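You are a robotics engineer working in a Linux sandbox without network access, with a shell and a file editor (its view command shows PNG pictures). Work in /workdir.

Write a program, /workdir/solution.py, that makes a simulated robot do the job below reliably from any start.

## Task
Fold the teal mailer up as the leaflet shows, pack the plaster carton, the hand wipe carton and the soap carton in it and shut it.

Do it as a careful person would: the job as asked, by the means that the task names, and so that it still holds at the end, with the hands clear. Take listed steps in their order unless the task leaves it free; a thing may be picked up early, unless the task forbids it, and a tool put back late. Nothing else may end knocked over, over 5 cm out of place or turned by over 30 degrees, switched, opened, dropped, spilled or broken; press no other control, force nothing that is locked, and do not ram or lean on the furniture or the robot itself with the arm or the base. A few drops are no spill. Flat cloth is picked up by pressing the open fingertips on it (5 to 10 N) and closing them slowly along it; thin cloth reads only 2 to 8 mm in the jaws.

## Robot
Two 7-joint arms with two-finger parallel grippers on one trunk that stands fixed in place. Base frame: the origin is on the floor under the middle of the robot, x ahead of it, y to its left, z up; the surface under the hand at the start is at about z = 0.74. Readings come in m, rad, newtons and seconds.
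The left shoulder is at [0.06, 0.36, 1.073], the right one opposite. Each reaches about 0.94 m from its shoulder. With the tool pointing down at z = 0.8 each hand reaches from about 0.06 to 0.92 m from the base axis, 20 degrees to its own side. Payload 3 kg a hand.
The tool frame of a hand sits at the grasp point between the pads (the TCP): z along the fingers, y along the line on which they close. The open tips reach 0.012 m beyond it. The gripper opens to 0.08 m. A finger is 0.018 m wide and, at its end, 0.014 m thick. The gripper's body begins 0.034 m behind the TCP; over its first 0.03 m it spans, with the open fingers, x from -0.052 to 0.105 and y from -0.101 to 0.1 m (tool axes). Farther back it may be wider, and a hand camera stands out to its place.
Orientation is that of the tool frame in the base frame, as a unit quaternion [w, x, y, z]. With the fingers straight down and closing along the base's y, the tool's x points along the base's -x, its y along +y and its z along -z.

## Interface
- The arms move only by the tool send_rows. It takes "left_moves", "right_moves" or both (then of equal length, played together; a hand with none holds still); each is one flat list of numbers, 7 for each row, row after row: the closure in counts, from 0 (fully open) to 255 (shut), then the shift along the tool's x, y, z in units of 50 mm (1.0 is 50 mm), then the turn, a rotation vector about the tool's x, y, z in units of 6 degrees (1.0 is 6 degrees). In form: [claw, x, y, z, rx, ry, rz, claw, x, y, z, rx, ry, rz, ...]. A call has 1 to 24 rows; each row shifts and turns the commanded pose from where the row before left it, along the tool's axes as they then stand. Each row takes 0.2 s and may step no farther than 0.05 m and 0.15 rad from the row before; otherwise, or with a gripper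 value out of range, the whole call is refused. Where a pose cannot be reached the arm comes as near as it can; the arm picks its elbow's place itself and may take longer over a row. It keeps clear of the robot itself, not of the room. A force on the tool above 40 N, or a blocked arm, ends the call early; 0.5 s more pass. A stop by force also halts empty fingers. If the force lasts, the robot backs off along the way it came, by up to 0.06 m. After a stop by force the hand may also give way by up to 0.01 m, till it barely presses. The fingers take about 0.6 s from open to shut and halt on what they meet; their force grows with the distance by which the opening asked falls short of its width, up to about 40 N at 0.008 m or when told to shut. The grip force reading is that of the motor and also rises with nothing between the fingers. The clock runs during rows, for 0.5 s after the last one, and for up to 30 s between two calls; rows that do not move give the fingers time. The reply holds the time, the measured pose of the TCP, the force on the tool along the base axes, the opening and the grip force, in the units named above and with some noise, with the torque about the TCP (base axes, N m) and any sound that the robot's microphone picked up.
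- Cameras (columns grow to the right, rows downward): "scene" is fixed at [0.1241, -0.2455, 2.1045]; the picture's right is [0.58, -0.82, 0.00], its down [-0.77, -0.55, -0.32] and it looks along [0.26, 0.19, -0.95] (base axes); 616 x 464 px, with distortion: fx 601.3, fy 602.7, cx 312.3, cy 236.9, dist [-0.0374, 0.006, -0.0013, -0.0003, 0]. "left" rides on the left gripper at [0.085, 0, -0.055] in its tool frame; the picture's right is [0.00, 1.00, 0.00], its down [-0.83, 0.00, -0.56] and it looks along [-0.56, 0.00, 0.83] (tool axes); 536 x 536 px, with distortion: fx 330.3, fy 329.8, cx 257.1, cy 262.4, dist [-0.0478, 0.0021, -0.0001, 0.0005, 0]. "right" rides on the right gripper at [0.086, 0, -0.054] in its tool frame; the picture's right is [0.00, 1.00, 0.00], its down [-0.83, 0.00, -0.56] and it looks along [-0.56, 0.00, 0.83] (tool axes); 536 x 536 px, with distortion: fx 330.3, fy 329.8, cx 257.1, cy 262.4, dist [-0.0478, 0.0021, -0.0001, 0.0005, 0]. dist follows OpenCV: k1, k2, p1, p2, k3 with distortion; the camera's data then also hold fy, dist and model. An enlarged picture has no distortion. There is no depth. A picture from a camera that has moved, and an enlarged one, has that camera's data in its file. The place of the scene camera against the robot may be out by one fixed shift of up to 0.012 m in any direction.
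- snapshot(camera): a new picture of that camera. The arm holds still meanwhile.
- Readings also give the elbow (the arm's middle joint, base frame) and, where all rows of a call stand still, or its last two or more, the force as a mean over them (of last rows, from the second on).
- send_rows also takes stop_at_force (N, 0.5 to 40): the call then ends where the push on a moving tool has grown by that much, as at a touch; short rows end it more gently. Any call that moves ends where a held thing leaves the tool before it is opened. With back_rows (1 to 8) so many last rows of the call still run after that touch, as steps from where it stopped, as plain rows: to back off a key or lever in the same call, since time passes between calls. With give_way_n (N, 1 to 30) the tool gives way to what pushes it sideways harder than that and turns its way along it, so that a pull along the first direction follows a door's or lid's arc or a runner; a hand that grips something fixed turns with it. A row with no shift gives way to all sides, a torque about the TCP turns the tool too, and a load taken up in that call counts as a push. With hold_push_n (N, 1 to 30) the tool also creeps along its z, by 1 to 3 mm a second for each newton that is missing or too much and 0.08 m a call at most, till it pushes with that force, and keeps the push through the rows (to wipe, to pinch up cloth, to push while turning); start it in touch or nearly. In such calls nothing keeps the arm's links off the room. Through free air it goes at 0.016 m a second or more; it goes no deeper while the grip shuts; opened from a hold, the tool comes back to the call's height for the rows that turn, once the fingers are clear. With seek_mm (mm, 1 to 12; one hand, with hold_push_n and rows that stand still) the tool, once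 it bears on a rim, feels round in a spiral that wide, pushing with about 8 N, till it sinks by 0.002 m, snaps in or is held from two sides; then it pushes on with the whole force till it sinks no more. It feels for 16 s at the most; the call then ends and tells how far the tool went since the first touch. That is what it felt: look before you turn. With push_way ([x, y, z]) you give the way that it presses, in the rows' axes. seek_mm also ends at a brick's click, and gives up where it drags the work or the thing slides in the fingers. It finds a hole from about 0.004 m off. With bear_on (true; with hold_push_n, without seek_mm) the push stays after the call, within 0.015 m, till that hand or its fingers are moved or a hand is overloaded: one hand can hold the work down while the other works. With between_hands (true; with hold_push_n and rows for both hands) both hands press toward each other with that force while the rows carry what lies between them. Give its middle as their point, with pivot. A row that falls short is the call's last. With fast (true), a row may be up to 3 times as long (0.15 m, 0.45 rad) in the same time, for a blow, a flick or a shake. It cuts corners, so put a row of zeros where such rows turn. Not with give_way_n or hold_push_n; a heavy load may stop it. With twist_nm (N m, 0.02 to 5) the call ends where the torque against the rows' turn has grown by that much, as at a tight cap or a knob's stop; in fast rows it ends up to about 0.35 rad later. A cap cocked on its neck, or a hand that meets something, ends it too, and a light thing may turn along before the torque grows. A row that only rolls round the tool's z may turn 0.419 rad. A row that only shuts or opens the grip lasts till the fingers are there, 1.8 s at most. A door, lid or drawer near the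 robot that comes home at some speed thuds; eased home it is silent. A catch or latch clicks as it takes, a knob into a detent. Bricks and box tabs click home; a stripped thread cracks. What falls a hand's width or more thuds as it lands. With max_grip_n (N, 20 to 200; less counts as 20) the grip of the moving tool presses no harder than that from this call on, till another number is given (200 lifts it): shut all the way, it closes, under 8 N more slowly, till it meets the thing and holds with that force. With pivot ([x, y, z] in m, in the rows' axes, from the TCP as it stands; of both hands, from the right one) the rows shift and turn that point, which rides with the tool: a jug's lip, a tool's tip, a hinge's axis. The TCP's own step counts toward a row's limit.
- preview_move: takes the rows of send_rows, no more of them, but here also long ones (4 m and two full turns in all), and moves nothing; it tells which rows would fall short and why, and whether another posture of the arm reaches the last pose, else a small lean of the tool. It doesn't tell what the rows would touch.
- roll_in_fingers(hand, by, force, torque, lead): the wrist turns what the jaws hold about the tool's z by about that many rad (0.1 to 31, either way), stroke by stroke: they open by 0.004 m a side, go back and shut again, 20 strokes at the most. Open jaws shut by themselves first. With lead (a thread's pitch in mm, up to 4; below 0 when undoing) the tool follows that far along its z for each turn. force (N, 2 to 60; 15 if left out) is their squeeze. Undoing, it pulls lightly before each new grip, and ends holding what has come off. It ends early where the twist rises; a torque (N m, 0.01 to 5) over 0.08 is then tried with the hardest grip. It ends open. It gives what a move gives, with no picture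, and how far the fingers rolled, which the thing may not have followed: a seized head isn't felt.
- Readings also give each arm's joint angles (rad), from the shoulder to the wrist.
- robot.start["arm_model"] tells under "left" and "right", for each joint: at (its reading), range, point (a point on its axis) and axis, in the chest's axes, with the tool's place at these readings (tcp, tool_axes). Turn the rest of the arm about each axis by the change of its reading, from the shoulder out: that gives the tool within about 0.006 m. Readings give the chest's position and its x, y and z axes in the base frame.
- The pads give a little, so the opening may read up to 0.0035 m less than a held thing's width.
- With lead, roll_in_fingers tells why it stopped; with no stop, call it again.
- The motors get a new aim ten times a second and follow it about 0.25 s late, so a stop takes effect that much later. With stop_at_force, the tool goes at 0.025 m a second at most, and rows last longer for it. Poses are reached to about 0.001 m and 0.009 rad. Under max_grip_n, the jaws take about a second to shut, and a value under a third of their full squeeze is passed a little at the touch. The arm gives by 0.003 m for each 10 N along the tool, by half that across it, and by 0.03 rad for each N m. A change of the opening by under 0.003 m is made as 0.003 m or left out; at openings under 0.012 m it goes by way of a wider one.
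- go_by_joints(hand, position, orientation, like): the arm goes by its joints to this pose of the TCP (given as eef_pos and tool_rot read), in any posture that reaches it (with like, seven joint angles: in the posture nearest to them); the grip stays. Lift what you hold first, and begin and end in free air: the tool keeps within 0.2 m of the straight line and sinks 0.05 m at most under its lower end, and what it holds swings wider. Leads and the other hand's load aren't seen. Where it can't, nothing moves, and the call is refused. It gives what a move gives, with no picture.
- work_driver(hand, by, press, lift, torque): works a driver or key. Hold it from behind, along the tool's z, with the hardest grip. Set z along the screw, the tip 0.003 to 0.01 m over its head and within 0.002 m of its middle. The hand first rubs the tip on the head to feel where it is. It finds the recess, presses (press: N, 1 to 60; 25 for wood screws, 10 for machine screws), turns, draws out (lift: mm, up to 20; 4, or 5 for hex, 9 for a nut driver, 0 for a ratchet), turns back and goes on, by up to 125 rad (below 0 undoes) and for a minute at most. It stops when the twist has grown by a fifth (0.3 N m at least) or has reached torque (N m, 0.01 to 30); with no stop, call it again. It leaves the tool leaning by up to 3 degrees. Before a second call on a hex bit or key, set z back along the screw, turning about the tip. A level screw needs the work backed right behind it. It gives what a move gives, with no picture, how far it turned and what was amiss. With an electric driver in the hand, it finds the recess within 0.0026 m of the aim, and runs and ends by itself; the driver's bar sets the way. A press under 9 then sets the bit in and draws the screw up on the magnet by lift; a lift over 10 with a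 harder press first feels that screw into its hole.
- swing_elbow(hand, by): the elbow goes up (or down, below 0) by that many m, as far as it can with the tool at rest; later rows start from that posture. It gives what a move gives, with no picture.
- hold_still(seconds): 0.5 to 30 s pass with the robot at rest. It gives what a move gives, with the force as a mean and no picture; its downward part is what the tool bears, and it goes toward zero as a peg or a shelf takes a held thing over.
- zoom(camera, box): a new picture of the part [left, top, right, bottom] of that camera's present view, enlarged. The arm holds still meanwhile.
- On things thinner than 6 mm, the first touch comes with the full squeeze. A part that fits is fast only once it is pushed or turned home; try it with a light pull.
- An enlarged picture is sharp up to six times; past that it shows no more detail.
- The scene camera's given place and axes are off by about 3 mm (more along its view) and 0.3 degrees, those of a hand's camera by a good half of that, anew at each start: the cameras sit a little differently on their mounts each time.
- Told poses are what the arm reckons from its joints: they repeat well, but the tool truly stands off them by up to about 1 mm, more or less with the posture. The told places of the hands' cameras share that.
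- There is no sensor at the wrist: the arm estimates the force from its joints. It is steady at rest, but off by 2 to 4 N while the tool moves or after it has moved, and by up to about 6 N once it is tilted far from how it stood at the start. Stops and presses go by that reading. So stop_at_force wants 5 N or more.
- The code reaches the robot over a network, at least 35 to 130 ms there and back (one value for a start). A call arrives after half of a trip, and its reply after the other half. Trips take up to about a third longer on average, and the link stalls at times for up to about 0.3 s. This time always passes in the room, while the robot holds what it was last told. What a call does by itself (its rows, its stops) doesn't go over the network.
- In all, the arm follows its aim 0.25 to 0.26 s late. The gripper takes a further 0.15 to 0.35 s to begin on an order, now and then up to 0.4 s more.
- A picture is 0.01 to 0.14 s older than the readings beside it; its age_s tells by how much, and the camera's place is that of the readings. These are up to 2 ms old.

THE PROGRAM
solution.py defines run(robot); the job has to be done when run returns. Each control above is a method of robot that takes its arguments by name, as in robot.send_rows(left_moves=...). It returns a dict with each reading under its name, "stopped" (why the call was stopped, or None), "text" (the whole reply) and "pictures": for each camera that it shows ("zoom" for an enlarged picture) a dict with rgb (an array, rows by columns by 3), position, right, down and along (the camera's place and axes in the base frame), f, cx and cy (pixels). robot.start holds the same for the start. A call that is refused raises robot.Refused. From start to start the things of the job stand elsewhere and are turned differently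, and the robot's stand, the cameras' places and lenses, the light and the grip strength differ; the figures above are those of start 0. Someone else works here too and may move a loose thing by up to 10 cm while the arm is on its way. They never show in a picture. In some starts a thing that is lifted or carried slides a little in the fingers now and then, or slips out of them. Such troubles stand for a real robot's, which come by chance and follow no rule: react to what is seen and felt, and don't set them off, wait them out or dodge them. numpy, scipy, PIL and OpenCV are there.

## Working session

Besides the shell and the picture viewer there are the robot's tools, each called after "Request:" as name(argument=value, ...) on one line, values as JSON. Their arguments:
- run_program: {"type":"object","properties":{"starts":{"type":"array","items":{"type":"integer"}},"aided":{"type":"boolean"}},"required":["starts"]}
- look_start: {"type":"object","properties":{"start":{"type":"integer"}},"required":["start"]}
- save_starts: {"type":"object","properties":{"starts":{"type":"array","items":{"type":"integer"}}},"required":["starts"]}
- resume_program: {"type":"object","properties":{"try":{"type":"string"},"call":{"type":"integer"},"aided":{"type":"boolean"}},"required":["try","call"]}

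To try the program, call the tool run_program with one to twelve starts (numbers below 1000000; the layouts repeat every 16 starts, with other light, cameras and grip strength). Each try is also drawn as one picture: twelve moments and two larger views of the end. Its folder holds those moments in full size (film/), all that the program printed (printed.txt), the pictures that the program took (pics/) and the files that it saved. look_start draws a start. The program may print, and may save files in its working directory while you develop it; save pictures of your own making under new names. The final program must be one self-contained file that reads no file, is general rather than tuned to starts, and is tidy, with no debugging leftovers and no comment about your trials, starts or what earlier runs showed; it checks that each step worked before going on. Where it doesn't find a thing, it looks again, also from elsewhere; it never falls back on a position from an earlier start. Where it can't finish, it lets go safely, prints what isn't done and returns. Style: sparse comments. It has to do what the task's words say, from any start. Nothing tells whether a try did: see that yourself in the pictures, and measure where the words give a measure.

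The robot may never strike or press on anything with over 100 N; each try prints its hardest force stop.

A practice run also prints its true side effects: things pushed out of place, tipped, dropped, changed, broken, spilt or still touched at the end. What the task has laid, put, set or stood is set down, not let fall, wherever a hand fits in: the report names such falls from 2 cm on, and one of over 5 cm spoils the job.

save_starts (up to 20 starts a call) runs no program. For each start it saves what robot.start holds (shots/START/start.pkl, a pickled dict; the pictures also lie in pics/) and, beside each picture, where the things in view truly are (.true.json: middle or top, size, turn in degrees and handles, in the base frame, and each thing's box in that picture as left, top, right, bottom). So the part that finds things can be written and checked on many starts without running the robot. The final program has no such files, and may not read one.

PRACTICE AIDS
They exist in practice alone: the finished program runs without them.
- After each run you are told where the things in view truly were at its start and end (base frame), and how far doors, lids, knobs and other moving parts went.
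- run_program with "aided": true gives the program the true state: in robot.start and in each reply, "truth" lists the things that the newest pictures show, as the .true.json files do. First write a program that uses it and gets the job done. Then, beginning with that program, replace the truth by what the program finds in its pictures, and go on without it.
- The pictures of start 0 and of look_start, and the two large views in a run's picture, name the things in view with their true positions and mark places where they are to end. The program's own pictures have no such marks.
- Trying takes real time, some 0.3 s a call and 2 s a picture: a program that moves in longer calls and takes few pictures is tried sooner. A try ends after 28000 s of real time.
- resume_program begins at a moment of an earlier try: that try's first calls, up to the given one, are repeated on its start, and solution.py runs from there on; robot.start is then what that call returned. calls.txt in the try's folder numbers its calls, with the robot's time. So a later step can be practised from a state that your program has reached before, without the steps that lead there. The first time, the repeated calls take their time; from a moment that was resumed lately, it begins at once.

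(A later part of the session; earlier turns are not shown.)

```bash
cd /workdir && cat dev/ops3.py && cat dev/ops4.py
```

```text
def now(b, n, d=0): return b.truth().get(n, {'now': d})['now']
def push(G, L, a, l=28, s=12):
    """Finger leaning l behind a flap of length L that stands at a."""
    r = L if a < 90 - l else L - s
    y, z = -r * cd(a) - 1.5 * sd(a), 1.5 + r * sd(a) - 1.5 * cd(a)
    if a < 90 - l: y, z = y + s * sd(l), z - s * cd(l)
    return edge(G, y, max(z, 1.5 + 18 * sd(l)), l)
def fold(b, h, G, L, F, a0, top, dwell=0):
    def at(a): return push(G, L, a, np.interp(a, [70, 120], [28, 32]))
    b.go(**{h: [at(a) for a in [*np.arange(a0, top - 10, 9), top - 10, top - 6, top - 3, top]]}); stat(b, F, top)
    if dwell: b.last = b.r.hold_still(seconds=dwell); stat(b, F, 'dwell')
    b.go(**{h: [at(a) for a in range(top - 10, 50, -12)] + [edge(G, -45, 45, 28)]}); stat(b, F, 'off')
def op_tuck(b, F):
    G = sub(F, 0, 231.6, 180); L = 52
    b.go(left=edge(G, -L - 30, 110), right=corner(G, (0, 56, 110), HOLD), claw=255)
    z0 = tabletouch(b, 'left', G, -L - 5)
    press(b, 'right', G, 0, 56, HOLD, n=19); b.snap('scene')
    G = crease(b, 'left', G, L, F, z0)
    scoop(b, 'left', G, L, F, z0); ease(b, 'right', 0.002)
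    fold(b, 'left', G, L, F, 68, 120)
    up(b, left=130, right=130)
def tuckgrip(F, y0, x, a, d, r=36):
    u = np.array([0, cd(d), sd(d)]); R = 231.3 - y0
    return F.at(*(np.array([x, y0 + R * cd(a), 1.5 + R * sd(a)]) + r * u), zdir=-u, xh=(-1, 0, 0))
def pull(b, F, y0, x, top, dtop, back):
    def grip(a, r=36): return tuckgrip(F, y0, x, a, 65 + a * (dtop - 65) / top, r)
    b.go(left=grip(0, 110), claw=jaw(36))
    b.go(left=grip(0), step=0.02); b.go(left=grip(0), claw=255, wait=3); stat(b, F, 'grip')
    b.go(left=[grip(a) for a in np.arange(0, top + 1, 5)[1:]]); stat(b, F, top)
    b.go(left=[grip(a) for a in np.arange(top, back - 1, -5)[1:]]); stat(b, F, 'back')
    b.go(left=grip(back), claw=jaw(50), wait=3); b.go(left=grip(back, 110)); stat(b, F, 'let go')
def op_front(b, F):
    R = rz(6) @ ry(3) @ rx(22) @ BASE
    press(b, 'right', F, 0, -88, R, n=15); b.snap('scene')
    pull(b, F, -59, 30, 60, 110, 15)
    b.go(right=corner(F, (0, -88, 3.5), R), step=0.002); b.go(right=corner(F, (0, -135, 60), R), step=0.015); b.snap('scene'); stat(b, F, 'free')
def op_front2(b, F):
    G = sub(F, 22, -59, 0)
    b.go(right=edge(G, -90, 60, 28)); b.go(left=corner(G, (0, 72, 110), HOLD), claw=255)
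    press(b, 'left', G, 0, 72, HOLD, n=16)
    b.go(right=[edge(G, -75, 11, 28), push(G, 58, 18)], step=0.015)
    fold(b, 'right', G, 58, F, 18, 148, 6)
    up(b, left=130, right=130)
def zpush(b, F, top=143):
    G = sub(F, -36, 59, 180)
    b.go(left=edge(G, -200, 230, 38), claw=255); b.go(left=[edge(G, -200, 45, 38), edge(G, -150, 45, 38)])
    b.go(left=edge(G, -12, 50, 40), step=0.008); stat(b, F, 'up')
    def at(a): return onface(G, a, 52, 42)
    for t in (110, 125, top):
        b.go(left=[at(a) for a in np.linspace(t - 12, t, 4)]); stat(b, F, t)
    b.last = b.r.hold_still(seconds=6); stat(b, F, 'dwell')
    b.go(left=[at(a) for a in range(top - 10, 80, -12)] + [edge(G, -160, 45, 38)], step=0.02); stat(b, F, 'off')
def op_back(b, F):
    b.go(left=tuckgrip(F, 59, 50, 0, 65, 130))
    press(b, 'right', F, -38, -26, UPRIGHT, n=16); b.snap('scene')
    pull(b, F, 59, 50, 85, 105, 45)
    zpush(b, F); up(b, left=250, right=130)
def wallgrip(F, x, a, r=42, lean=0, flip=1, dz=0):
    """Pinch on the front wall standing at a degrees; flip=1 puts the camera toward +x."""
    R = rx(90 - a) @ ry(lean) @ tool((0, 0, -1), (flip, 0, 0))
    return F.p(x, -59 - r * cd(a), 1.5 + r * sd(a) + dz), F.R @ R
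def carton(b, h, name, to, az=180):
    t = b.truth(b.shot)[name]; a = (t['yaw'] - az + 90) % 180 - 90 + az
    def at(p, z, a): return np.array([p[0], p[1], 0.74 + z / 1000]), tool((0, 0, -1), (cd(a), sd(a), 0))
    b.go(**{h: at(t['centre'], 90, a)}, claw=0); b.go(**{h: at(t['centre'], 17, a)}, step=0.025)
    b.go(**{h: at(t['centre'], 17, a)}, claw=255, wait=3)
    b.go(**{h: [at(t['centre'], 70, a), at(to, 70, az), at(to, 30, az)]}); b.go(**{h: at(to, 18, az)}, step=0.006)
    b.go(**{h: at(to, 18, az)}, claw=0, wait=3); b.go(**{h: at(to, 130, az)})

def fingerat(F, s, wall, a, th, R, r=36, h=34):
    """Closed finger touching the outer face of an ear (side s, wall -1 front / +1 back standing at a, ear at th)."""
    u = np.array([0, wall * cd(a), sd(a)]); n0 = np.array([0, -wall * sd(a), cd(a)]); ex = np.array([s, 0, 0])
    d = ex * cd(th) + n0 * sd(th); n = n0 * cd(th) - ex * sd(th); o = np.array([s * 97.3, wall * 59, 1.5])
    tip = o + u * h + d * r; z = R[:, 2]
    reach = 9 * abs(n @ R[:, 0]) + 15 * abs(n @ R[:, 1]) + max(0, -(n @ z) * (53 - h))
    return F.p(*(tip - n * (1.5 + reach) - 12.3 * z)), F.R @ R
def op_ear(b, F, s, wall, R, a, top=138):
    h = 'right' if s > 0 else 'left'
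    def at(th, dz=0):
        p, Q = fingerat(F, s, wall, a, th, R); return p + [0, 0, dz / 1000], Q
    p, Q = at(-12); out = F.R @ [s * 0.045, 0, 0]
    b.go(**{h: [(p + out + [0, 0, 0.07], Q), (p + out, Q), (p, Q)]}, claw=255); stat(b, F, 'behind')
    b.go(**{h: [at(t) for t in np.linspace(0, 90, 7)]}); stat(b, F, 90)
    b.go(**{h: [at(t) for t in np.linspace(90, top, 6)[1:]]}); stat(b, F, top)
    b.go(**{h: [at(t) for t in np.linspace(top, 45, 7)[1:]] + [at(45, 70)]}); stat(b, F, 'off')

def side_hand(s): return ('right', 'left') if s > 0 else ('left', 'right')
def held(F, s, a=90, dz=0, r=40): return wallgrip(F, -s * 50, a, r, -s * 20, -s, dz)
def hop(b, h, pose, z=275, **kw):
    p, R = b.cmd[h]; q, Q = pose; top = 0.74 + z / 1000
    b.go(**{h: [(np.array([*p[:2], max(top, p[2])]), R), (np.array([*q[:2], max(top, q[2])]), Q), pose]}, **kw)
def take_front(b, F, s, goal=None):
    H = side_hand(s)[1]; a = now(b, 'front wall', 68)
    hop(b, H, held(F, s, a, r=110), claw=jaw(40)); b.go(**{H: held(F, s, a)}, step=0.02)
    b.go(**{H: held(F, s, a)}, claw=255, wait=3); b.snap('scene'); stat(b, F, 'grip')
    b.go(**{H: [held(F, s, t) for t in np.linspace(a, 90, 5)]})
    if goal:
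        c = F.o[:2]; y0 = yaw_of(F); n = 16
        Gs = [Frame(c + (goal.o[:2] - c) * k / n, y0 + (yaw_of(goal) - y0) * k / n) for k in range(1, n + 1)]
        b.go(**{H: [held(G, s, dz=2) for G in Gs]}); F = goal
    b.go(**{H: held(F, s, dz=-3)}, step=0.002); stat(b, F, 'held')
    return F
def leave_front(b, F, s):
    H = side_hand(s)[1]
    b.go(**{H: [held(F, s, a, -1) for a in (70, 78, 86, 93)]}, wait=5); b.go(**{H: held(F, s, 84)}); b.go(**{H: held(F, s, 84)}, claw=jaw(45), wait=3)
    b.go(**{H: held(F, s, 84, r=110)})
def op_ears(b, F, s):
    b.go(**{side_hand(s)[0]: F.at(s * 210, -70, 160)}, claw=255)
    op_ear(b, F, s, -1, ry(s * 18) @ BASE, 90)
    op_ear(b, F, s, 1, rx(22) @ ry(s * 20) @ BASE, now(b, 'back wall', 58) + 6)
    b.go(**{side_hand(s)[0]: F.at(s * 210, -70, 160)})
def lead(F, s, x, z, l=0, o=0):
    """Inner finger's leading edge x inside the outer wall's hinge, jaws across the wall."""
    R = ry(s * l) @ BASE
    return F.p(*(np.array([s * (100.7 - x), 0, z]) - ry(s * l) @ [-s * (o / 2 + 14), 0, -12.3])), F.R @ R
def op_side1(b, F, s):
    h, H = side_hand(s); G = sub(F, s * 100.7, -31 - 14 * s, s * 90); L = 125
    b.go(**{H: held(F, s, dz=42), h: [edge(G, -150, 110, 28), edge(G, -150, 20, 28)]}, claw=255); b.snap('scene'); stat(b, F, 'lifted')
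    b.go(**{h: [edge(G, -135, 10.5, 28), push(G, L, 9, s=15), push(G, L, 14, s=15)]}, step=0.008); stat(b, F, 'under')
    b.go(**{H: [held(F, s, a, z) for a, z in ((83, 30), (76, 20), (70, 12), (65, 6), (62, 2), (62, 0), (62, -2))]}); stat(b, F, 'down')
    for a0, a1 in ((14, 35), (35, 55), (55, 75), (75, 92)):
        b.go(**{h: [push(G, L - max(0, a - 14) * 0.2, a, s=15) for a in np.linspace(a0, a1, 5)]}); stat(b, F, a1, [h])
    b.go(**{h: [push(G, L - 12, a, s=15) for a in np.linspace(90, 36, 7)] + [edge(G, -125, 75, 28)]}); stat(b, F, 'off')
def op_side2(b, F, s):
    h, H = side_hand(s)
    def at(a): return lead(F, s, -123 * cd(a), 123 * sd(a) - 15, 20)
    b.go(**{h: [lead(F, s, -125, 90, 20), at(33)]})
    b.go(**{h: [at(a) for a in np.linspace(33, 88, 8)]}); stat(b, F, 'up')
    def roll(f, o): return lead(F, s, 3 + 49 * sd(f), 61 + 49 * cd(f), np.interp(f, [0, 45], [20, 0]), o)
    b.go(**{h: [roll(f, 0) for f in (10, 20, 30, 45)]}); stat(b, F, 45, [h])
    b.go(**{h: [roll(45, o) for o in (12, 24, 36, 46)]}, claw=jaw(46), wait=2)
    b.go(**{h: [roll(f, 46) for f in (55, 65, 75, 85)]}); stat(b, F, 85, [h])
    for z in (56, 44, 22):
        b.go(**{h: lead(F, s, 52, z, 0, 46)}, step=0.004, tries=0); stat(b, F, z, [h])
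        if b.last['stopped'] or b.force(h)[2] > 25: return
    for o in (34, 24, 16):
        b.go(**{h: lead(F, s, o + 14 - 2 - (o - 10) * 0.17, 22, 0, o)}, claw=jaw(o), wait=1); stat(b, F, o, [h])
    b.go(**{h: lead(F, s, 22.4, 22, 0, 10)}, claw=255, wait=3); stat(b, F, 'shut', [h])
    b.go(**{h: lead(F, s, 28.4, 22, 0, 22)}, claw=jaw(22), wait=3); stat(b, F, 'open', [h])
    b.go(**{h: lead(F, s, 28.4, 110, 0, 22)}); stat(b, F, 'away')
def tuckpose(F, x, y, z, d, lean, r=34):
    """Pinch on the tuck whose hinge is at y, z and which points d above the table."""
    R = rx(d - 90) @ ry(lean) @ tool((0, 0, -1), (np.sign(x), 0, 0))
    return F.p(x, y + r * cd(d), z + r * sd(d)), F.R @ R
def take_tuck(b, F, H, x, lean):
    B, Ld, T = now(b, 'back wall', 67), now(b, 'lid', -27), now(b, 'tuck flap', 33); print(B, Ld, T)
    def at(B, e, d, dz=0, r=34): return tuckpose(F, x, 59 + 58 * cd(B) + 114.6 * cd(e), 1.5 + 58 * sd(B) + 114.6 * sd(e) + dz, d, lean, r)
    hop(b, H, at(B, B + Ld, B + Ld + T, r=100), claw=jaw(60)); b.go(**{H: at(B, B + Ld, B + Ld + T)}, step=0.02)
    b.go(**{H: at(B, B + Ld, B + Ld + T)}, claw=255, wait=3); stat(b, F, 'tuck')
    A = np.linspace([B, B + Ld, B + Ld + T, 0], [92, 77, 103, 4], 9)
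    b.go(**{H: [at(*a) for a in A]}); f0 = b.force(H)[2]; dz = 4
    for _ in range(6):
        miss = 8 - (b.force(H)[2] - f0)
        if miss < 1.5: break
        dz -= miss / 2.6; b.go(**{H: at(92, 77, 103, dz)}, step=0.002)
    stat(b, F, 'pressed')
def op_ear(b, F, s, wall, R, a, top=150):
    h = side_hand(s)[0]
    def at(th, dz=0):
        p, Q = fingerat(F, s, wall, a, th, R); return p + [0, 0, dz / 1000], Q
    p, Q = at(-12); out = F.R @ [s * 0.045, 0, 0]
    b.go(**{h: [(p + out + [0, 0, 0.07], Q), (p + out, Q), (p, Q)]}, claw=255)
    b.go(**{h: [at(t) for t in [*np.linspace(0, 90, 7), *np.linspace(90, top, 7)[1:]]]})
    b.last = b.r.hold_still(seconds=4); stat(b, F, top, [h])
    b.go(**{h: [at(t) for t in np.linspace(top, 50, 7)[1:]] + [at(50, 70)]}); stat(b, F, 'off', [h])
def op_ears(b, F, s, fa=90, ba=87):
    h = side_hand(s)[0]
    hop(b, h, F.at(s * 210, -70, 160), claw=255)
    op_ear(b, F, s, -1, ry(s * 18) @ BASE, fa)
    op_ear(b, F, s, 1, rx(22) @ ry(s * 20) @ BASE, ba)
    b.go(**{h: F.at(s * 210, -70, 160)})
def op_side1(b, F, s, fa=90):
    h, H = side_hand(s); G = sub(F, s * 100.7, -31 - 14 * s, s * 90); L = 125
    b.go(**{H: held(F, s, fa, dz=42), h: [edge(G, -150, 110, 28), edge(G, -150, 20, 28)]}); b.snap('scene'); stat(b, F, 'lifted', [H])
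    b.go(**{h: [edge(G, -135, 10.5, 28), push(G, L, 9, s=15), push(G, L, 14, s=15)]}, step=0.008)
    b.go(**{H: [held(F, s, fa, z) for z in (30, 20, 12, 6, 2, 0, -2)]}); stat(b, F, 'down')
    for a0, a1 in ((14, 45), (45, 88)):
        b.go(**{h: [push(G, L - max(0, a - 14) * 0.2, a, s=15) for a in np.linspace(a0, a1, 8)]}); stat(b, F, a1, [h])
    b.go(**{h: [push(G, L - 12, a, s=15) for a in np.linspace(88, 36, 7)] + [edge(G, -125, 75, 28)]}); stat(b, F, 'off', [h])
def op_side2(b, F, s):
    h, H = side_hand(s)
    def at(a): return lead(F, s, -123 * cd(a), 123 * sd(a) - 15, 20)
    def roll(f, o): return lead(F, s, 3 + 49 * sd(f), 61 + 49 * cd(f), np.interp(f, [0, 45], [20, 0]), o)
    def over(o, z): return lead(F, s, 14 + o - 2.5 - (o - 9) * 0.17, z, 0, o)
    b.go(**{h: [lead(F, s, -125, 90, 20), at(33)] + [at(a) for a in np.linspace(33, 88, 8)] + [roll(f, 0) for f in (10, 20, 30, 45)]})
    b.go(**{h: [roll(45, o) for o in (12, 24, 36, 46)]}, claw=jaw(46), wait=2)
    b.go(**{h: [roll(f, 46) for f in (55, 65, 75, 85)]}); stat(b, F, 85, [h])
    b.go(**{h: over(46, 24)}, step=0.006, tries=0); stat(b, F, 'down', [h])
    if b.last['stopped'] or b.force(h)[2] > 15: return
    op_click(b, F, s)
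def op_click(b, F, s):
    h, H = side_hand(s)
    def over(o, z): return lead(F, s, 14 + o - 2.5 - (o - 9) * 0.17, z, 0, o)
    b.go(**{h: over(46, 17.5)}, step=0.003)
    for k in range(3):
        b.go(**{h: [over(o, 17.5) for o in ((36, 26, 16, 9) if k == 0 else (9,))]}, claw=255, wait=3); stat(b, F, 'shut', [h])
        b.go(**{h: over(9, 11)}, step=0.002, tries=0); stat(b, F, 'press', [h]); t = b.last['text']
        b.go(**{h: over(9, 8)}, claw=jaw(26), step=0.0005); stat(b, F, 'open', [h]); t += b.last['text']
        if 'click' in t: break
        b.go(**{h: over(9, 17.5)}, step=0.004)
    b.go(**{h: over(9, 110)}); stat(b, F, 'away', [h])
LIKE = [-1.5, 0.8, 1.8, 2.4, -0.9, 1.05, 0.9]
def home(b, h):
    p = np.array([0.5, 0.25 if h == 'left' else -0.3, 1.02])
    b.last = b.r.go_by_joints(hand=h, position=list(p), orientation=toq(DOWN), like=LIKE); b.cmd[h] = (p, DOWN); sw(b)
def sw(b):
    o = []
    for h, s in (('left', 1), ('right', -1)):
        S = np.array([0.06, s * 0.36, 1.073]); p, R = b.pose(h); n = p - 0.207 * R[:, 2] - S; n /= np.linalg.norm(n); u = np.array([0, 0, 1.]) - n * n[2]; e = np.array(b.last[h + '_elbow']) - S
        o += [round(np.degrees(np.arctan2(e @ np.cross(u, n) * s, e @ u))), np.round(b.last[h + '_joint angles'], 1)]
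    print('  sw', *o)

def wingpose(F, s, e, X, N, o):
    """Front finger's inner tip corner X outside the wing's hinge and N in front of the lid."""
    u = np.array([0, cd(e), sd(e)]); n = np.array([0, -sd(e), cd(e)])
    p = np.array([s * (89.5 + X + 12.3), 61.6, 59.4]) + 70 * u + (N - o / 2) * n
    return F.p(*p), F.R @ tool((-s, 0, 0), u)
def op_wing(b, F, s, e):
    h = side_hand(s)[0]
    def at(X, N, o=46): return wingpose(F, s, e, X, N, o)
    hop(b, h, at(90, -30), z=200, claw=jaw(46)); b.go(**{h: at(36, -30)}, step=0.02); b.snap('scene'); sw(b)
    for way in (((36, -14), (36, 0), (34, 12), (29, 24)), ((20, 31), (10, 33), (2, 33)), ((-8, 33), (-18, 32), (-27, 30))):
        b.go(**{h: [at(*w) for w in way]}, step=0.008); stat(b, F, way[-1], [h])
    b.go(**{h: [at(-30, 26, 34), at(-33, 21, 22)]}, claw=jaw(22), step=0.004, wait=3); b.last = b.r.hold_still(seconds=4); stat(b, F, 'crack', [h])
    b.go(**{h: at(-28, 32)}, claw=jaw(46), step=0.004, wait=1); b.go(**{h: [at(-15, 36), at(5, 36), at(70, 36)]}, step=0.015); stat(b, F, 'off', [h])
def grab_front(b, F, s, a=87.4):
    H = side_hand(s)[1]
    hop(b, H, held(F, s, a, r=110), z=200, claw=jaw(40)); b.go(**{H: held(F, s, a)}, step=0.02)
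    b.go(**{H: held(F, s, a)}, claw=255, wait=3); b.go(**{H: held(F, s, a, dz=-2)}, step=0.002)
def drop_front(b, F, s, a=87.4):
    H = side_hand(s)[1]
    b.go(**{H: held(F, s, a)}, claw=jaw(40), wait=3); b.go(**{H: held(F, s, a, r=120)})
def pack(b, h, name, F, x, z):
    b.snap('scene'); t = b.truth(b.shot)[name]; az = yaw_of(F) - 90; a = (t['yaw'] - az + 90) % 180 - 90 + az; to = F.p(x, 6, 0)
    def at(p, z, a): return np.array([p[0], p[1], 0.74 + z / 1000]), tool((0, 0, -1), (cd(a), sd(a), 0))
    hop(b, h, at(t['centre'], 70, a), z=150, claw=0); b.go(**{h: at(t['centre'], 16, a)}, step=0.025)
    b.go(**{h: at(t['centre'], 16, a)}, claw=255, wait=3); o = b.last[h + '_opening'] * 1000
    b.go(**{h: [at(t['centre'], 110, a), at(F.p(x, -20, 0), 110, az), at(to, 90, az), at(to, z + 12, az)]}); b.go(**{h: at(to, z, az)}, step=0.006)
    b.go(**{h: at(to, z, az)}, claw=jaw(o + 12), wait=3); b.go(**{h: [at(to, 90, az), at(F.p(x * 4, -40, 0), 150, az)]}); stat(b, F, name, [h])
def wingpose(F, s, e, X, N, o, S=66):
    u = np.array([0, cd(e), sd(e)]); n = np.array([0, -sd(e), cd(e)])
    p = np.array([s * (89.5 + X + 12.3), 61.6, 59.4]) + S * u + (N - o / 2) * n
    return F.p(*p), F.R @ tool((-s, 0, 0), u)
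def op_wing(b, F, s):
    h = side_hand(s)[0]
    def at(X, N, o=46, e=90): return wingpose(F, s, e, X, N, o)
    hop(b, h, at(90, -32, e=62), z=200, claw=jaw(46)); b.go(**{h: at(36, -32, e=62)}, step=0.02); b.snap('scene')
    b.go(**{h: [at(36, -14, e=e) for e in (62, 70, 80, 90)]}, step=0.012)
    for way in (((36, 0), (34, 12), (29, 26)), ((20, 34), (10, 35), (2, 34)), ((-8, 33), (-18, 32), (-27, 30))):
        b.go(**{h: [at(*w) for w in way]}, step=0.008); stat(b, F, way[-1], [h])
    b.go(**{h: [at(-30, 25, 32), at(-34, 18, 19)]}, claw=jaw(19), step=0.004, wait=3); b.last = b.r.hold_still(seconds=4); stat(b, F, 'crack', [h])
    b.go(**{h: at(-28, 32)}, claw=jaw(46), step=0.004, wait=1); b.go(**{h: [at(-15, 36), at(5, 36), at(70, 36)]}, step=0.015); stat(b, F, 'off', [h])
def turn_box(b, F, s, goal, a=87.4):
    H = side_hand(s)[1]; c = F.o[:2]; y0 = yaw_of(F); n = 16
    Gs = [Frame(c + (goal.o[:2] - c) * k / n, y0 + (yaw_of(goal) - y0) * k / n) for k in range(1, n + 1)]
    b.go(**{H: [held(G, s, a, dz=2) for G in Gs] + [held(goal, s, a)]}); return goal
def vblock(F, e, S, lam, o=70, out=False, x=0):
    """Front finger's tip on the lid's outer face at S from its hinge; the rear finger is o behind."""
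    z = np.array([0, -sd(lam), -cd(lam)]); c = np.array([0, -cd(lam), sd(lam)])
    A = np.array([x, 61.6 + S * cd(e) + 1.5 * sd(e), 59.4 + S * sd(e) - 1.5 * cd(e)])
    return F.p(*(A - (o / 2 + 14 * out) * c - 12.3 * z)), F.R @ rz(3) @ tool(z, (-1, 0, 0))
def backed(F, e, o=70):
    lam = 197 - e - 2 * (e < 145); return vblock(F, e, (o * cd(lam) - 2.5 + 1.5 * sd(e)) / -cd(e), lam, o)
def ontuck(F, e, T, w, off=0):
    d = e + T; n = np.array([0, sd(d), -cd(d)]); R = rz(-4) @ ry(-2) @ rx(24) @ BASE
    return corner(F, np.array([0, 61.6 + 114.6 * cd(e) + w * cd(d), 59.4 + 114.6 * sd(e) + w * sd(d)]) + (1.5 + off) * n, R, -n)
def op_close(b, F):
    hop(b, 'right', F.at(0, -200, 220), z=220, claw=255); hop(b, 'left', vblock(F, 62, 105, 55, out=True), claw=jaw(70)); b.snap('scene'); sw(b)
    for way in (((70, 105), (80, 105), (90, 104), (100, 102)), ((108, 98), (116, 92), (124, 82))):
        b.go(left=[vblock(F, e, S, 55, out=True) for e, S in way], step=0.012); stat(b, F, way[-1], ['left'])
    b.go(left=[vblock(F, 132, 59, 55), backed(F, 140)], step=0.008); stat(b, F, 140, ['left'])
    b.go(right=[ontuck(F, 140, 30, 34, 50), ontuck(F, 140, 30, 34, 5)]); b.snap('scene')
    for T0, T1 in ((30, 70), (70, 108)):
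        b.go(right=[ontuck(F, 140, T, 34) for T in np.linspace(T0, T1, 6)], step=0.006); stat(b, F, T1)
    for way in (((144, 108, 33), (148, 108, 31), (152, 108, 29)), ((156, 107, 26), (159, 103, 24), (162, 99, 22))):
        b.go(left=[backed(F, e) for e, T, w in way for _ in (0,)], right=[ontuck(F, *v) for v in way]); stat(b, F, way[-1])
    b.go(right=ontuck(F, 162, 99, 22, 15), step=0.005); b.go(right=F.at(0, -200, 200)); stat(b, F, 'left it')
    b.go(left=[backed(F, e) for e in (165, 168, 171, 174, 177, 180, 181)]); b.last = b.r.hold_still(seconds=5); stat(b, F, 'shut', ['left'])
    p, R = b.cmd['left']; b.go(left=(p + F.R @ [0, 0.01, 0.04], R), step=0.005); b.go(left=F.at(0, 250, 250, xh=(-1, 0, 0))); b.snap('scene'); stat(b, F, 'clear', [])
    b.last = b.r.hold_still(seconds=10); stat(b, F, 'later', [])
def pack(b, h, t, F, x, z):
    az = yaw_of(F) - 90; a = (t['yaw'] - az + 90) % 180 - 90 + az; to = F.p(x, 6, 0)
    def at(p, z, a): return np.array([p[0], p[1], 0.74 + z / 1000]), tool((0, 0, -1), (cd(a), sd(a), 0))
    hop(b, h, at(t['centre'], 70, a), z=150, claw=0); b.go(**{h: at(t['centre'], 16, a)}, step=0.025)
    b.go(**{h: at(t['centre'], 16, a)}, claw=255, wait=3); o = b.last[h + '_opening'] * 1000
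    b.go(**{h: [at(t['centre'], 110, a), at(F.p(x, -20, 0), 110, az), at(to, 90, az), at(to, z + 12, az)]}); b.go(**{h: at(to, z, az)}, step=0.006); stat(b, F, 'down', [h])
    b.go(**{h: at(to, z, az)}, claw=jaw(o + 12), wait=3); b.go(**{h: [at(to, 90, az), at(F.p(x, -30, 0), 150, az)]}); stat(b, F, t['name'], [h])
def mid(F, s, a=89, dz=0, r=40): return wallgrip(F, -s * 24, a, r, -s * 7, -s, dz)
def grab_front(b, F, s, a=89):
    H = side_hand(s)[1]
    hop(b, H, mid(F, s, a, r=110), z=200, claw=jaw(36)); b.go(**{H: mid(F, s, a)}, step=0.02)
    b.go(**{H: mid(F, s, a)}, claw=255, wait=3); b.go(**{H: mid(F, s, a, dz=-2)}, step=0.002)
def drop_front(b, F, s, a=89):
    H = side_hand(s)[1]
    b.go(**{H: mid(F, s, a)}, claw=jaw(36), wait=3); b.go(**{H: [mid(F, s, a, r=90), mid(sub(F, 0, -40, 0), s, a, r=150)]})
def turn_box(b, F, s, goal, a=89):
    H = side_hand(s)[1]; c = F.o[:2]; y0 = yaw_of(F); n = 16
    Gs = [Frame(c + (goal.o[:2] - c) * k / n, y0 + (yaw_of(goal) - y0) * k / n) for k in range(1, n + 1)]
    b.go(**{H: [mid(G, s, a, dz=2) for G in Gs] + [mid(goal, s, a)]}); return goal
def op_close(b, F):
    hop(b, 'right', F.at(0, -200, 220), z=220, claw=255); hop(b, 'left', vblock(F, 80, 105, 55, out=True), claw=jaw(70)); b.snap('scene')
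    b.go(left=[vblock(F, e, S, 55, out=True) for e, S in ((90, 104), (100, 102), (108, 98), (116, 92), (124, 82))], step=0.012)
    b.go(left=[vblock(F, 132, 59, 55), backed(F, 140)], step=0.008); stat(b, F, 140, ['left'])
    b.go(right=[ontuck(F, 140, 30, 34, 50), ontuck(F, 140, 30, 34, 5)]); b.snap('scene')
    for T0, T1 in ((30, 80), (80, 126)):
        b.go(right=[ontuck(F, 140, T, 34) for T in np.linspace(T0, T1, 6)], step=0.006); stat(b, F, T1)
    for way in (((144, 126, 33), (148, 125, 31), (152, 124, 29)), ((156, 122, 26), (159, 118, 24), (162, 114, 22))):
        b.go(left=[backed(F, e) for e, T, w in way for _ in (0,)], right=[ontuck(F, *v) for v in way]); stat(b, F, way[-1])
    b.go(right=ontuck(F, 162, 99, 22, 15), step=0.005); b.go(right=F.at(0, -200, 200)); stat(b, F, 'left it')
    b.go(left=[backed(F, e) for e in (165, 168, 171, 174, 177, 180, 181)]); b.last = b.r.hold_still(seconds=5); stat(b, F, 'shut', ['left'])
    p, R = b.cmd['left']; b.go(left=(p + F.R @ [0, 0.01, 0.04], R), step=0.005); b.go(left=F.at(0, 250, 250, xh=(-1, 0, 0))); b.snap('scene'); stat(b, F, 'clear', [])
    b.last = b.r.hold_still(seconds=10); stat(b, F, 'later', [])
RB = rz(4) @ ry(2) @ rx(-28) @ rz(180) @ BASE
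def onlid(F, e, S, off=0):
    n = np.array([0, sd(e), -cd(e)]); return corner(F, np.array([0, 60 + S * cd(e), 59.5 + S * sd(e)]) + (1.5 + off) * n, RB, -n)
def vgrip(F, y, z, o, lam=28, rear=False):
    """Front (or rear) finger's inner tip corner at y, z."""
    d = np.array([0, sd(lam), -cd(lam)]); c = np.array([0, cd(lam), sd(lam)])
    return F.p(*(np.array([0, y, z]) + (-1 if rear else 1) * o / 2 * c - 12.3 * d)), F.R @ rz(3) @ tool(d, (-1, 0, 0))
def tuckpt(e, T, w, off=0):
    d = e + T; off += 1.5 + max(0, 14 * sd(208 - d))
    return 60 + 114.6 * cd(e) + w * cd(d) + off * sd(d), 59.5 + 114.6 * sd(e) + w * sd(d) - off * cd(d)
def op_plough(b, F):
    hop(b, 'left', onlid(F, 80, 100, 20), claw=255); b.snap('scene')
    b.go(left=[onlid(F, e, 100) for e in np.linspace(80, 150, 15)], wait=3); stat(b, F, 'ploughed', ['left'])
    b.go(left=[onlid(F, e, 100) for e in np.linspace(150, 100, 6)] + [corner(F, (0, 85, 130), RB, (0, -1, -1)), corner(F, (0, 70, 28), RB, (0, -1, -1))]); stat(b, F, 'behind', ['left'])
def op_close(b, F):
    elbow(b, 'left'); elbow(b, 'right'); b.go(left=corner(F, (0, 61.5, 28), RB, (0, -1, -1)), step=0.004)
    hop(b, 'right', vgrip(F, *tuckpt(116, 46, 32, 25), 42), z=230, claw=jaw(42)); b.snap('scene'); stat(b, F, 'ready'); sw(b)
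    for way in (((116, 46, 32), (124, 52, 32), (130, 62, 32), (133, 72, 32)), ((135, 84, 32), (137, 96, 32), (139, 108, 32), (141, 116, 32)), ((146, 116, 32), (151, 116, 31), (155, 114, 29)), ((159, 110, 26), (163, 104, 23))):
        b.go(right=[vgrip(F, *tuckpt(*v), 42) for v in way], step=0.006); stat(b, F, way[-1])
    y, z = tuckpt(163, 104, 23); y += 42 * cd(28); z += 42 * sd(28)
    b.go(right=vgrip(F, y, z - 3, 42, rear=True), step=0.003)
    b.go(right=[vgrip(F, y, z - 3, o, rear=True) for o in (42, 52, 62, 72)], claw=jaw(72), wait=2); stat(b, F, 'open', ['right'])
    b.go(right=vgrip(F, y - 10, 66, 72, 20, rear=True), step=0.005); stat(b, F, 'near', ['right'])
    b.go(right=vgrip(F, y - 10, 58, 72, 20, rear=True), step=0.002); b.last = b.r.hold_still(seconds=5); stat(b, F, 'shut', ['right'])
    b.go(right=vgrip(F, y - 20, 110, 72, 20, rear=True), step=0.006); b.go(left=corner(F, (0, 80, 40), RB, (0, -1, -1)), step=0.01)
    hop(b, 'right', F.at(0, -330, 250, xh=(-1, 0, 0)), z=200); hop(b, 'left', F.at(-100, 330, 250, xh=(-1, 0, 0)), z=200); b.snap('scene'); stat(b, F, 'clear', [])
    b.last = b.r.hold_still(seconds=10); stat(b, F, 'later', [])
def elbow(b, h, want=50):
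    s = 1 if h == 'left' else -1; S = np.array([0.06, s * 0.36, 1.073]); p, R = b.pose(h); n = p - 0.207 * R[:, 2] - S; n /= np.linalg.norm(n)
    u = np.array([0, 0, 1.]) - n * n[2]; k = np.linalg.norm(u); u /= k; e = np.array(b.last[h + '_elbow']) - S; a, c = e @ u, e @ np.cross(u, n) * s
    by = k * (np.hypot(a, c) * cd(want) - a); t = b.last['clock']
    b.last = b.r.swing_elbow(hand=h, by=float(by)); print('swing', h, round(by, 3), round(b.last['clock'] - t, 1), [l for l in b.last['text'].split('\n') if 'elbow' in l and '_elbow' not in l]); sw(b)
```

```bash
cd /workdir && cat dev/lib.py
```

```text
import numpy as np
from scipy.spatial.transform import Rotation as Rot
from PIL import Image
np.set_printoptions(precision=4, suppress=True, linewidth=200)
DOWN = np.diag([-1.0, 1.0, -1.0])
def rz(a): return Rot.from_euler('z', a, degrees=True).as_matrix()
def rx(a): return Rot.from_euler('x', a, degrees=True).as_matrix()
def ry(a): return Rot.from_euler('y', a, degrees=True).as_matrix()
def quat(q): return Rot.from_quat([q[1], q[2], q[3], q[0]]).as_matrix()
def toq(R):
    q = Rot.from_matrix(R).as_quat(); return [float(q[3]), float(q[0]), float(q[1]), float(q[2])]
class Bot:
    def __init__(s, robot):
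        s.r = robot; s.last = robot.start; s.cmd = {}; s.claw = {}
        for h in ('left', 'right'):
            s.cmd[h] = s.pose(h); s.claw[h] = float(np.clip(255 * (1 - s.last[h + '_opening'] / 0.08), 0, 255))
            if s.claw[h] > 248: s.claw[h] = 255
            if s.claw[h] < 3: s.claw[h] = 0
    def pose(s, h): return np.array(s.last[h + '_eef_pos']), quat(s.last[h + '_tool_rot'])
    def force(s, h): return np.array(s.last[h + '_contact_force'])
    def steps(s, h, way, step, turn):
        p, R = s.cmd[h]; out = []
        for q, Q in way:
            n = max(1, int(np.ceil(max(np.linalg.norm(q - p) / step, Rot.from_matrix(R.T @ Q).magnitude() / turn) - 1e-6)))
            w = Rot.from_matrix(R.T @ Q).as_rotvec()
            out += [(p + (q - p) * k / n, R @ Rot.from_rotvec(w * k / n).as_matrix()) for k in range(1, n + 1)]
            p, R = q, Q
        return out
    def send(s, ways, **kw):
        args = {}
        for h, w in ways.items():
            p, R = s.cmd[h]; rows = []
            for q, Q in w:
                rows += [s.claw[h], *(R.T @ (q - p) / 0.05), *(Rot.from_matrix(R.T @ Q).as_rotvec() / np.radians(6))]
                p, R = q, Q
            s.cmd[h] = (p, R); args[h + '_moves'] = [float(v) for v in rows]
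        s.last = s.r.send_rows(**args, **kw)
        for ln in s.last['text'].split('\n'):
            if ln.strip() and not ln.startswith(('clock', 'left_', 'right_', 'chest', 'left joints', 'right joints', 'stopped', 'stops so far')): print('  NOTE', ln[:300])
        why = s.last['stopped']
        for h in ways:
            if h + ' hand out of reach' in s.last['text']:
                s.cmd[h] = s.pose(h); s.nshort = getattr(s, 'nshort', 0) + 1
                if s.nshort > 1: raise SystemExit('out of reach')
        if why:
            if not getattr(s, 'quiet', 0): print('STOPPED t=%.0f' % s.last['clock'], why[11:80])
            for h in ('left', 'right'):
                if h in ways or 'limit' in why: s.cmd[h] = s.pose(h)
        return why
    def go(s, left=None, right=None, step=0.045, turn=0.14, wait=0, claw=None, tries=3, **kw):
        ways = {h: w for h, w in (('left', left), ('right', right)) if w is not None}
        ways = {h: s.steps(h, [w] if isinstance(w, tuple) else w, step, turn) for h, w in ways.items()}
        n = max(map(len, ways.values())) + wait
        for h in ways:
            ways[h] += [ways[h][-1]] * (n - len(ways[h]))
            if claw is not None: s.claw[h] = claw
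        i = 0
        while i < n:
            idle = {h: s.cmd[h] for h in s.cmd if h not in ways}
            why = s.send({h: w[i:i + 24] for h, w in ways.items()}, **kw)
            if not why: i += 24; continue
            tries -= 1
            s.nstop = getattr(s, 'nstop', 0) + 1
            if s.nstop > 5: raise SystemExit('too many stops')
            if 'limit' not in why or tries < 0: break
            k = max(0, i + int(why.split('row ')[1].split()[0]) - 3)
            for h, c in idle.items():
                if np.linalg.norm(c[0] - s.cmd[h][0]) > 0.002: s.go(**{h: c}, step=0.0015, tries=2)
                else: s.cmd[h] = c if np.linalg.norm(c[0] - s.cmd[h][0]) < 0 else s.cmd[h]
            s.go(**{h: w[k] for h, w in ways.items()}, step=0.003, tries=0)
            i = k
        return s.last
    def rep(s, tag=''):
        o = '%-14s t=%.1f' % (tag, s.last['clock'])
        for h in ('left', 'right'):
            p, R = s.pose(h)
            o += ' | %s p%s e%s r%.1f F%s o%.1f' % (h[0], np.round(p * 1000, 1), np.round((p - s.cmd[h][0]) * 1000, 1), np.degrees(Rot.from_matrix(R.T @ s.cmd[h][1]).magnitude()), np.round(s.force(h), 1), s.last[h + '_opening'] * 1000)
        print(o)
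    def snap(s, cam, name=None, box=None):
        r = s.r.snapshot(camera=cam) if box is None else s.r.zoom(camera=cam, box=box)
        pic = r['pictures']['zoom' if box else cam]
        if name: Image.fromarray(pic['rgb']).save(name + '.png')
        s.shot = r
        return pic
    def truth(s, r=None): return {t['name'].replace('teal mailer ', ''): t for t in (r or s.last).get('truth', [])}
    def angles(s, r=None):
        T = s.truth(r)
        m = T.get('teal mailer')
        print('    ', (m['centre'], m['yaw'], m['tilt']) if m else None, {n: t['now'] for n, t in T.items() if 'now' in t and abs(t['now']) > 0.5}, 'unseen', 17 - len([1 for t in T.values() if 'now' in t]) - 1)
def tool(zdir, xhint):
    z = np.array(zdir, float); z /= np.linalg.norm(z)
    x = np.array(xhint, float); x -= z * (x @ z); x /= np.linalg.norm(x)
    return np.column_stack([x, np.cross(z, x), z])
CAMP = np.array([0.086, 0, -0.054])
CAMR = np.array([[0, -0.827, -0.562], [1, 0, 0], [0, -0.562, 0.827]])
def campose(pos, along, down):
    a = np.array(along, float); a /= np.linalg.norm(a)
    d = np.array(down, float); d -= a * (d @ a); d /= np.linalg.norm(d)
    R = np.column_stack([np.cross(d, a), d, a]) @ CAMR.T
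    R = Rot.from_matrix(R).as_matrix()
    return np.array(pos) - R @ CAMP, R
class Frame:
    def __init__(s, c, yaw): s.o = np.array([c[0], c[1], 0.74]); s.R = rz(yaw)
    def p(s, x, y, z): return s.o + s.R @ np.array([x, y, z]) / 1000
    def at(s, x, y, z, zdir=(0, 0, -1), xh=(0, -1, 0)): return s.p(x, y, z), s.R @ tool(zdir, xh)
    def loc(s, p): return (np.array(p) - s.o) @ s.R * 1000
def tframe(b, r=None):
    m = b.truth(r)['teal mailer']; return Frame(m['centre'], m['yaw'])
def look(b, cams=('scene',)):
    T = {}
    for c in cams:
        b.snap(c); T.update(b.truth(b.shot))
    m = T.get('teal mailer')
    print('    ', (m['centre'], m['yaw'], m['tilt']) if m else None, {n: t['now'] for n, t in T.items() if 'now' in t and abs(t['now']) > 0.5})
    return T
def ang(b, *names):
    T = b.truth(); m = T.get('teal mailer')
    return ' '.join('%s=%s' % (n, T[n]['now'] if n in T else '?') for n in names) + (' M%s %s t%s' % (m['centre'], m['yaw'], m['tilt']) if m else '')
def r1(v): return np.round(v, 1)
SHORT = {'front wall': 'F', 'back wall': 'B', 'lid': 'Lid', 'tuck flap': 'T', 'left front ear': 'lfe', 'right front ear': 'rfe', 'left back ear': 'lbe', 'right back ear': 'rbe', 'left outer wall': 'lo', 'left wall top': 'lt', 'left inner wall': 'li', 'right outer wall': 'ro', 'right wall top': 'rt', 'right inner wall': 'ri', 'left lid wing': 'lw', 'right lid wing': 'rw'}
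def allang(b, F=None):
    T = b.truth(); m = T.get('teal mailer'); old = b.__dict__.setdefault('old', {}); new = {s: T[n]['now'] for n, s in SHORT.items() if n in T and abs(T[n]['now'] - old.get(s, 0)) >= 1.5}
    old.update(new); o = ' '.join('%s=%.0f' % x for x in new.items())
    if m and F: o += ' M%s %.0f t%s' % (np.round(F.loc(m['centre'])), (m['yaw'] - np.degrees(np.arctan2(F.R[1, 0], F.R[0, 0])) + 180) % 360 - 180, m['tilt'])
    return o
def stat(b, F, t, hands=('left', 'right')):
    print(t, *['%s%s e%.1f F%s o%.0f' % (h[0], np.round(F.loc(b.pose(h)[0])), 1000 * np.linalg.norm(b.pose(h)[0] - b.cmd[h][0]), np.round(b.force(h) @ F.R), b.last[h + '_opening'] * 1000) for h in hands], allang(b, F))
def sd(a): return np.sin(np.radians(a))
def cd(a): return np.cos(np.radians(a))
def hold(b, h, F, x, y, n=24, top=3, **o):
    R = F.at(0, 0, 0, **o)[1]; z = top + 12.3 * abs(R[2, 2]) + 9 * abs(R[2, 0]) + (14 + 40 * (1 - b.claw[h] / 255)) * abs(R[2, 1])
    b.go(**{h: F.at(x, y, z + 4, **o)})
    b.go(**{h: F.at(x, y, z - n / 3.4, **o)}, step=0.0008)
```

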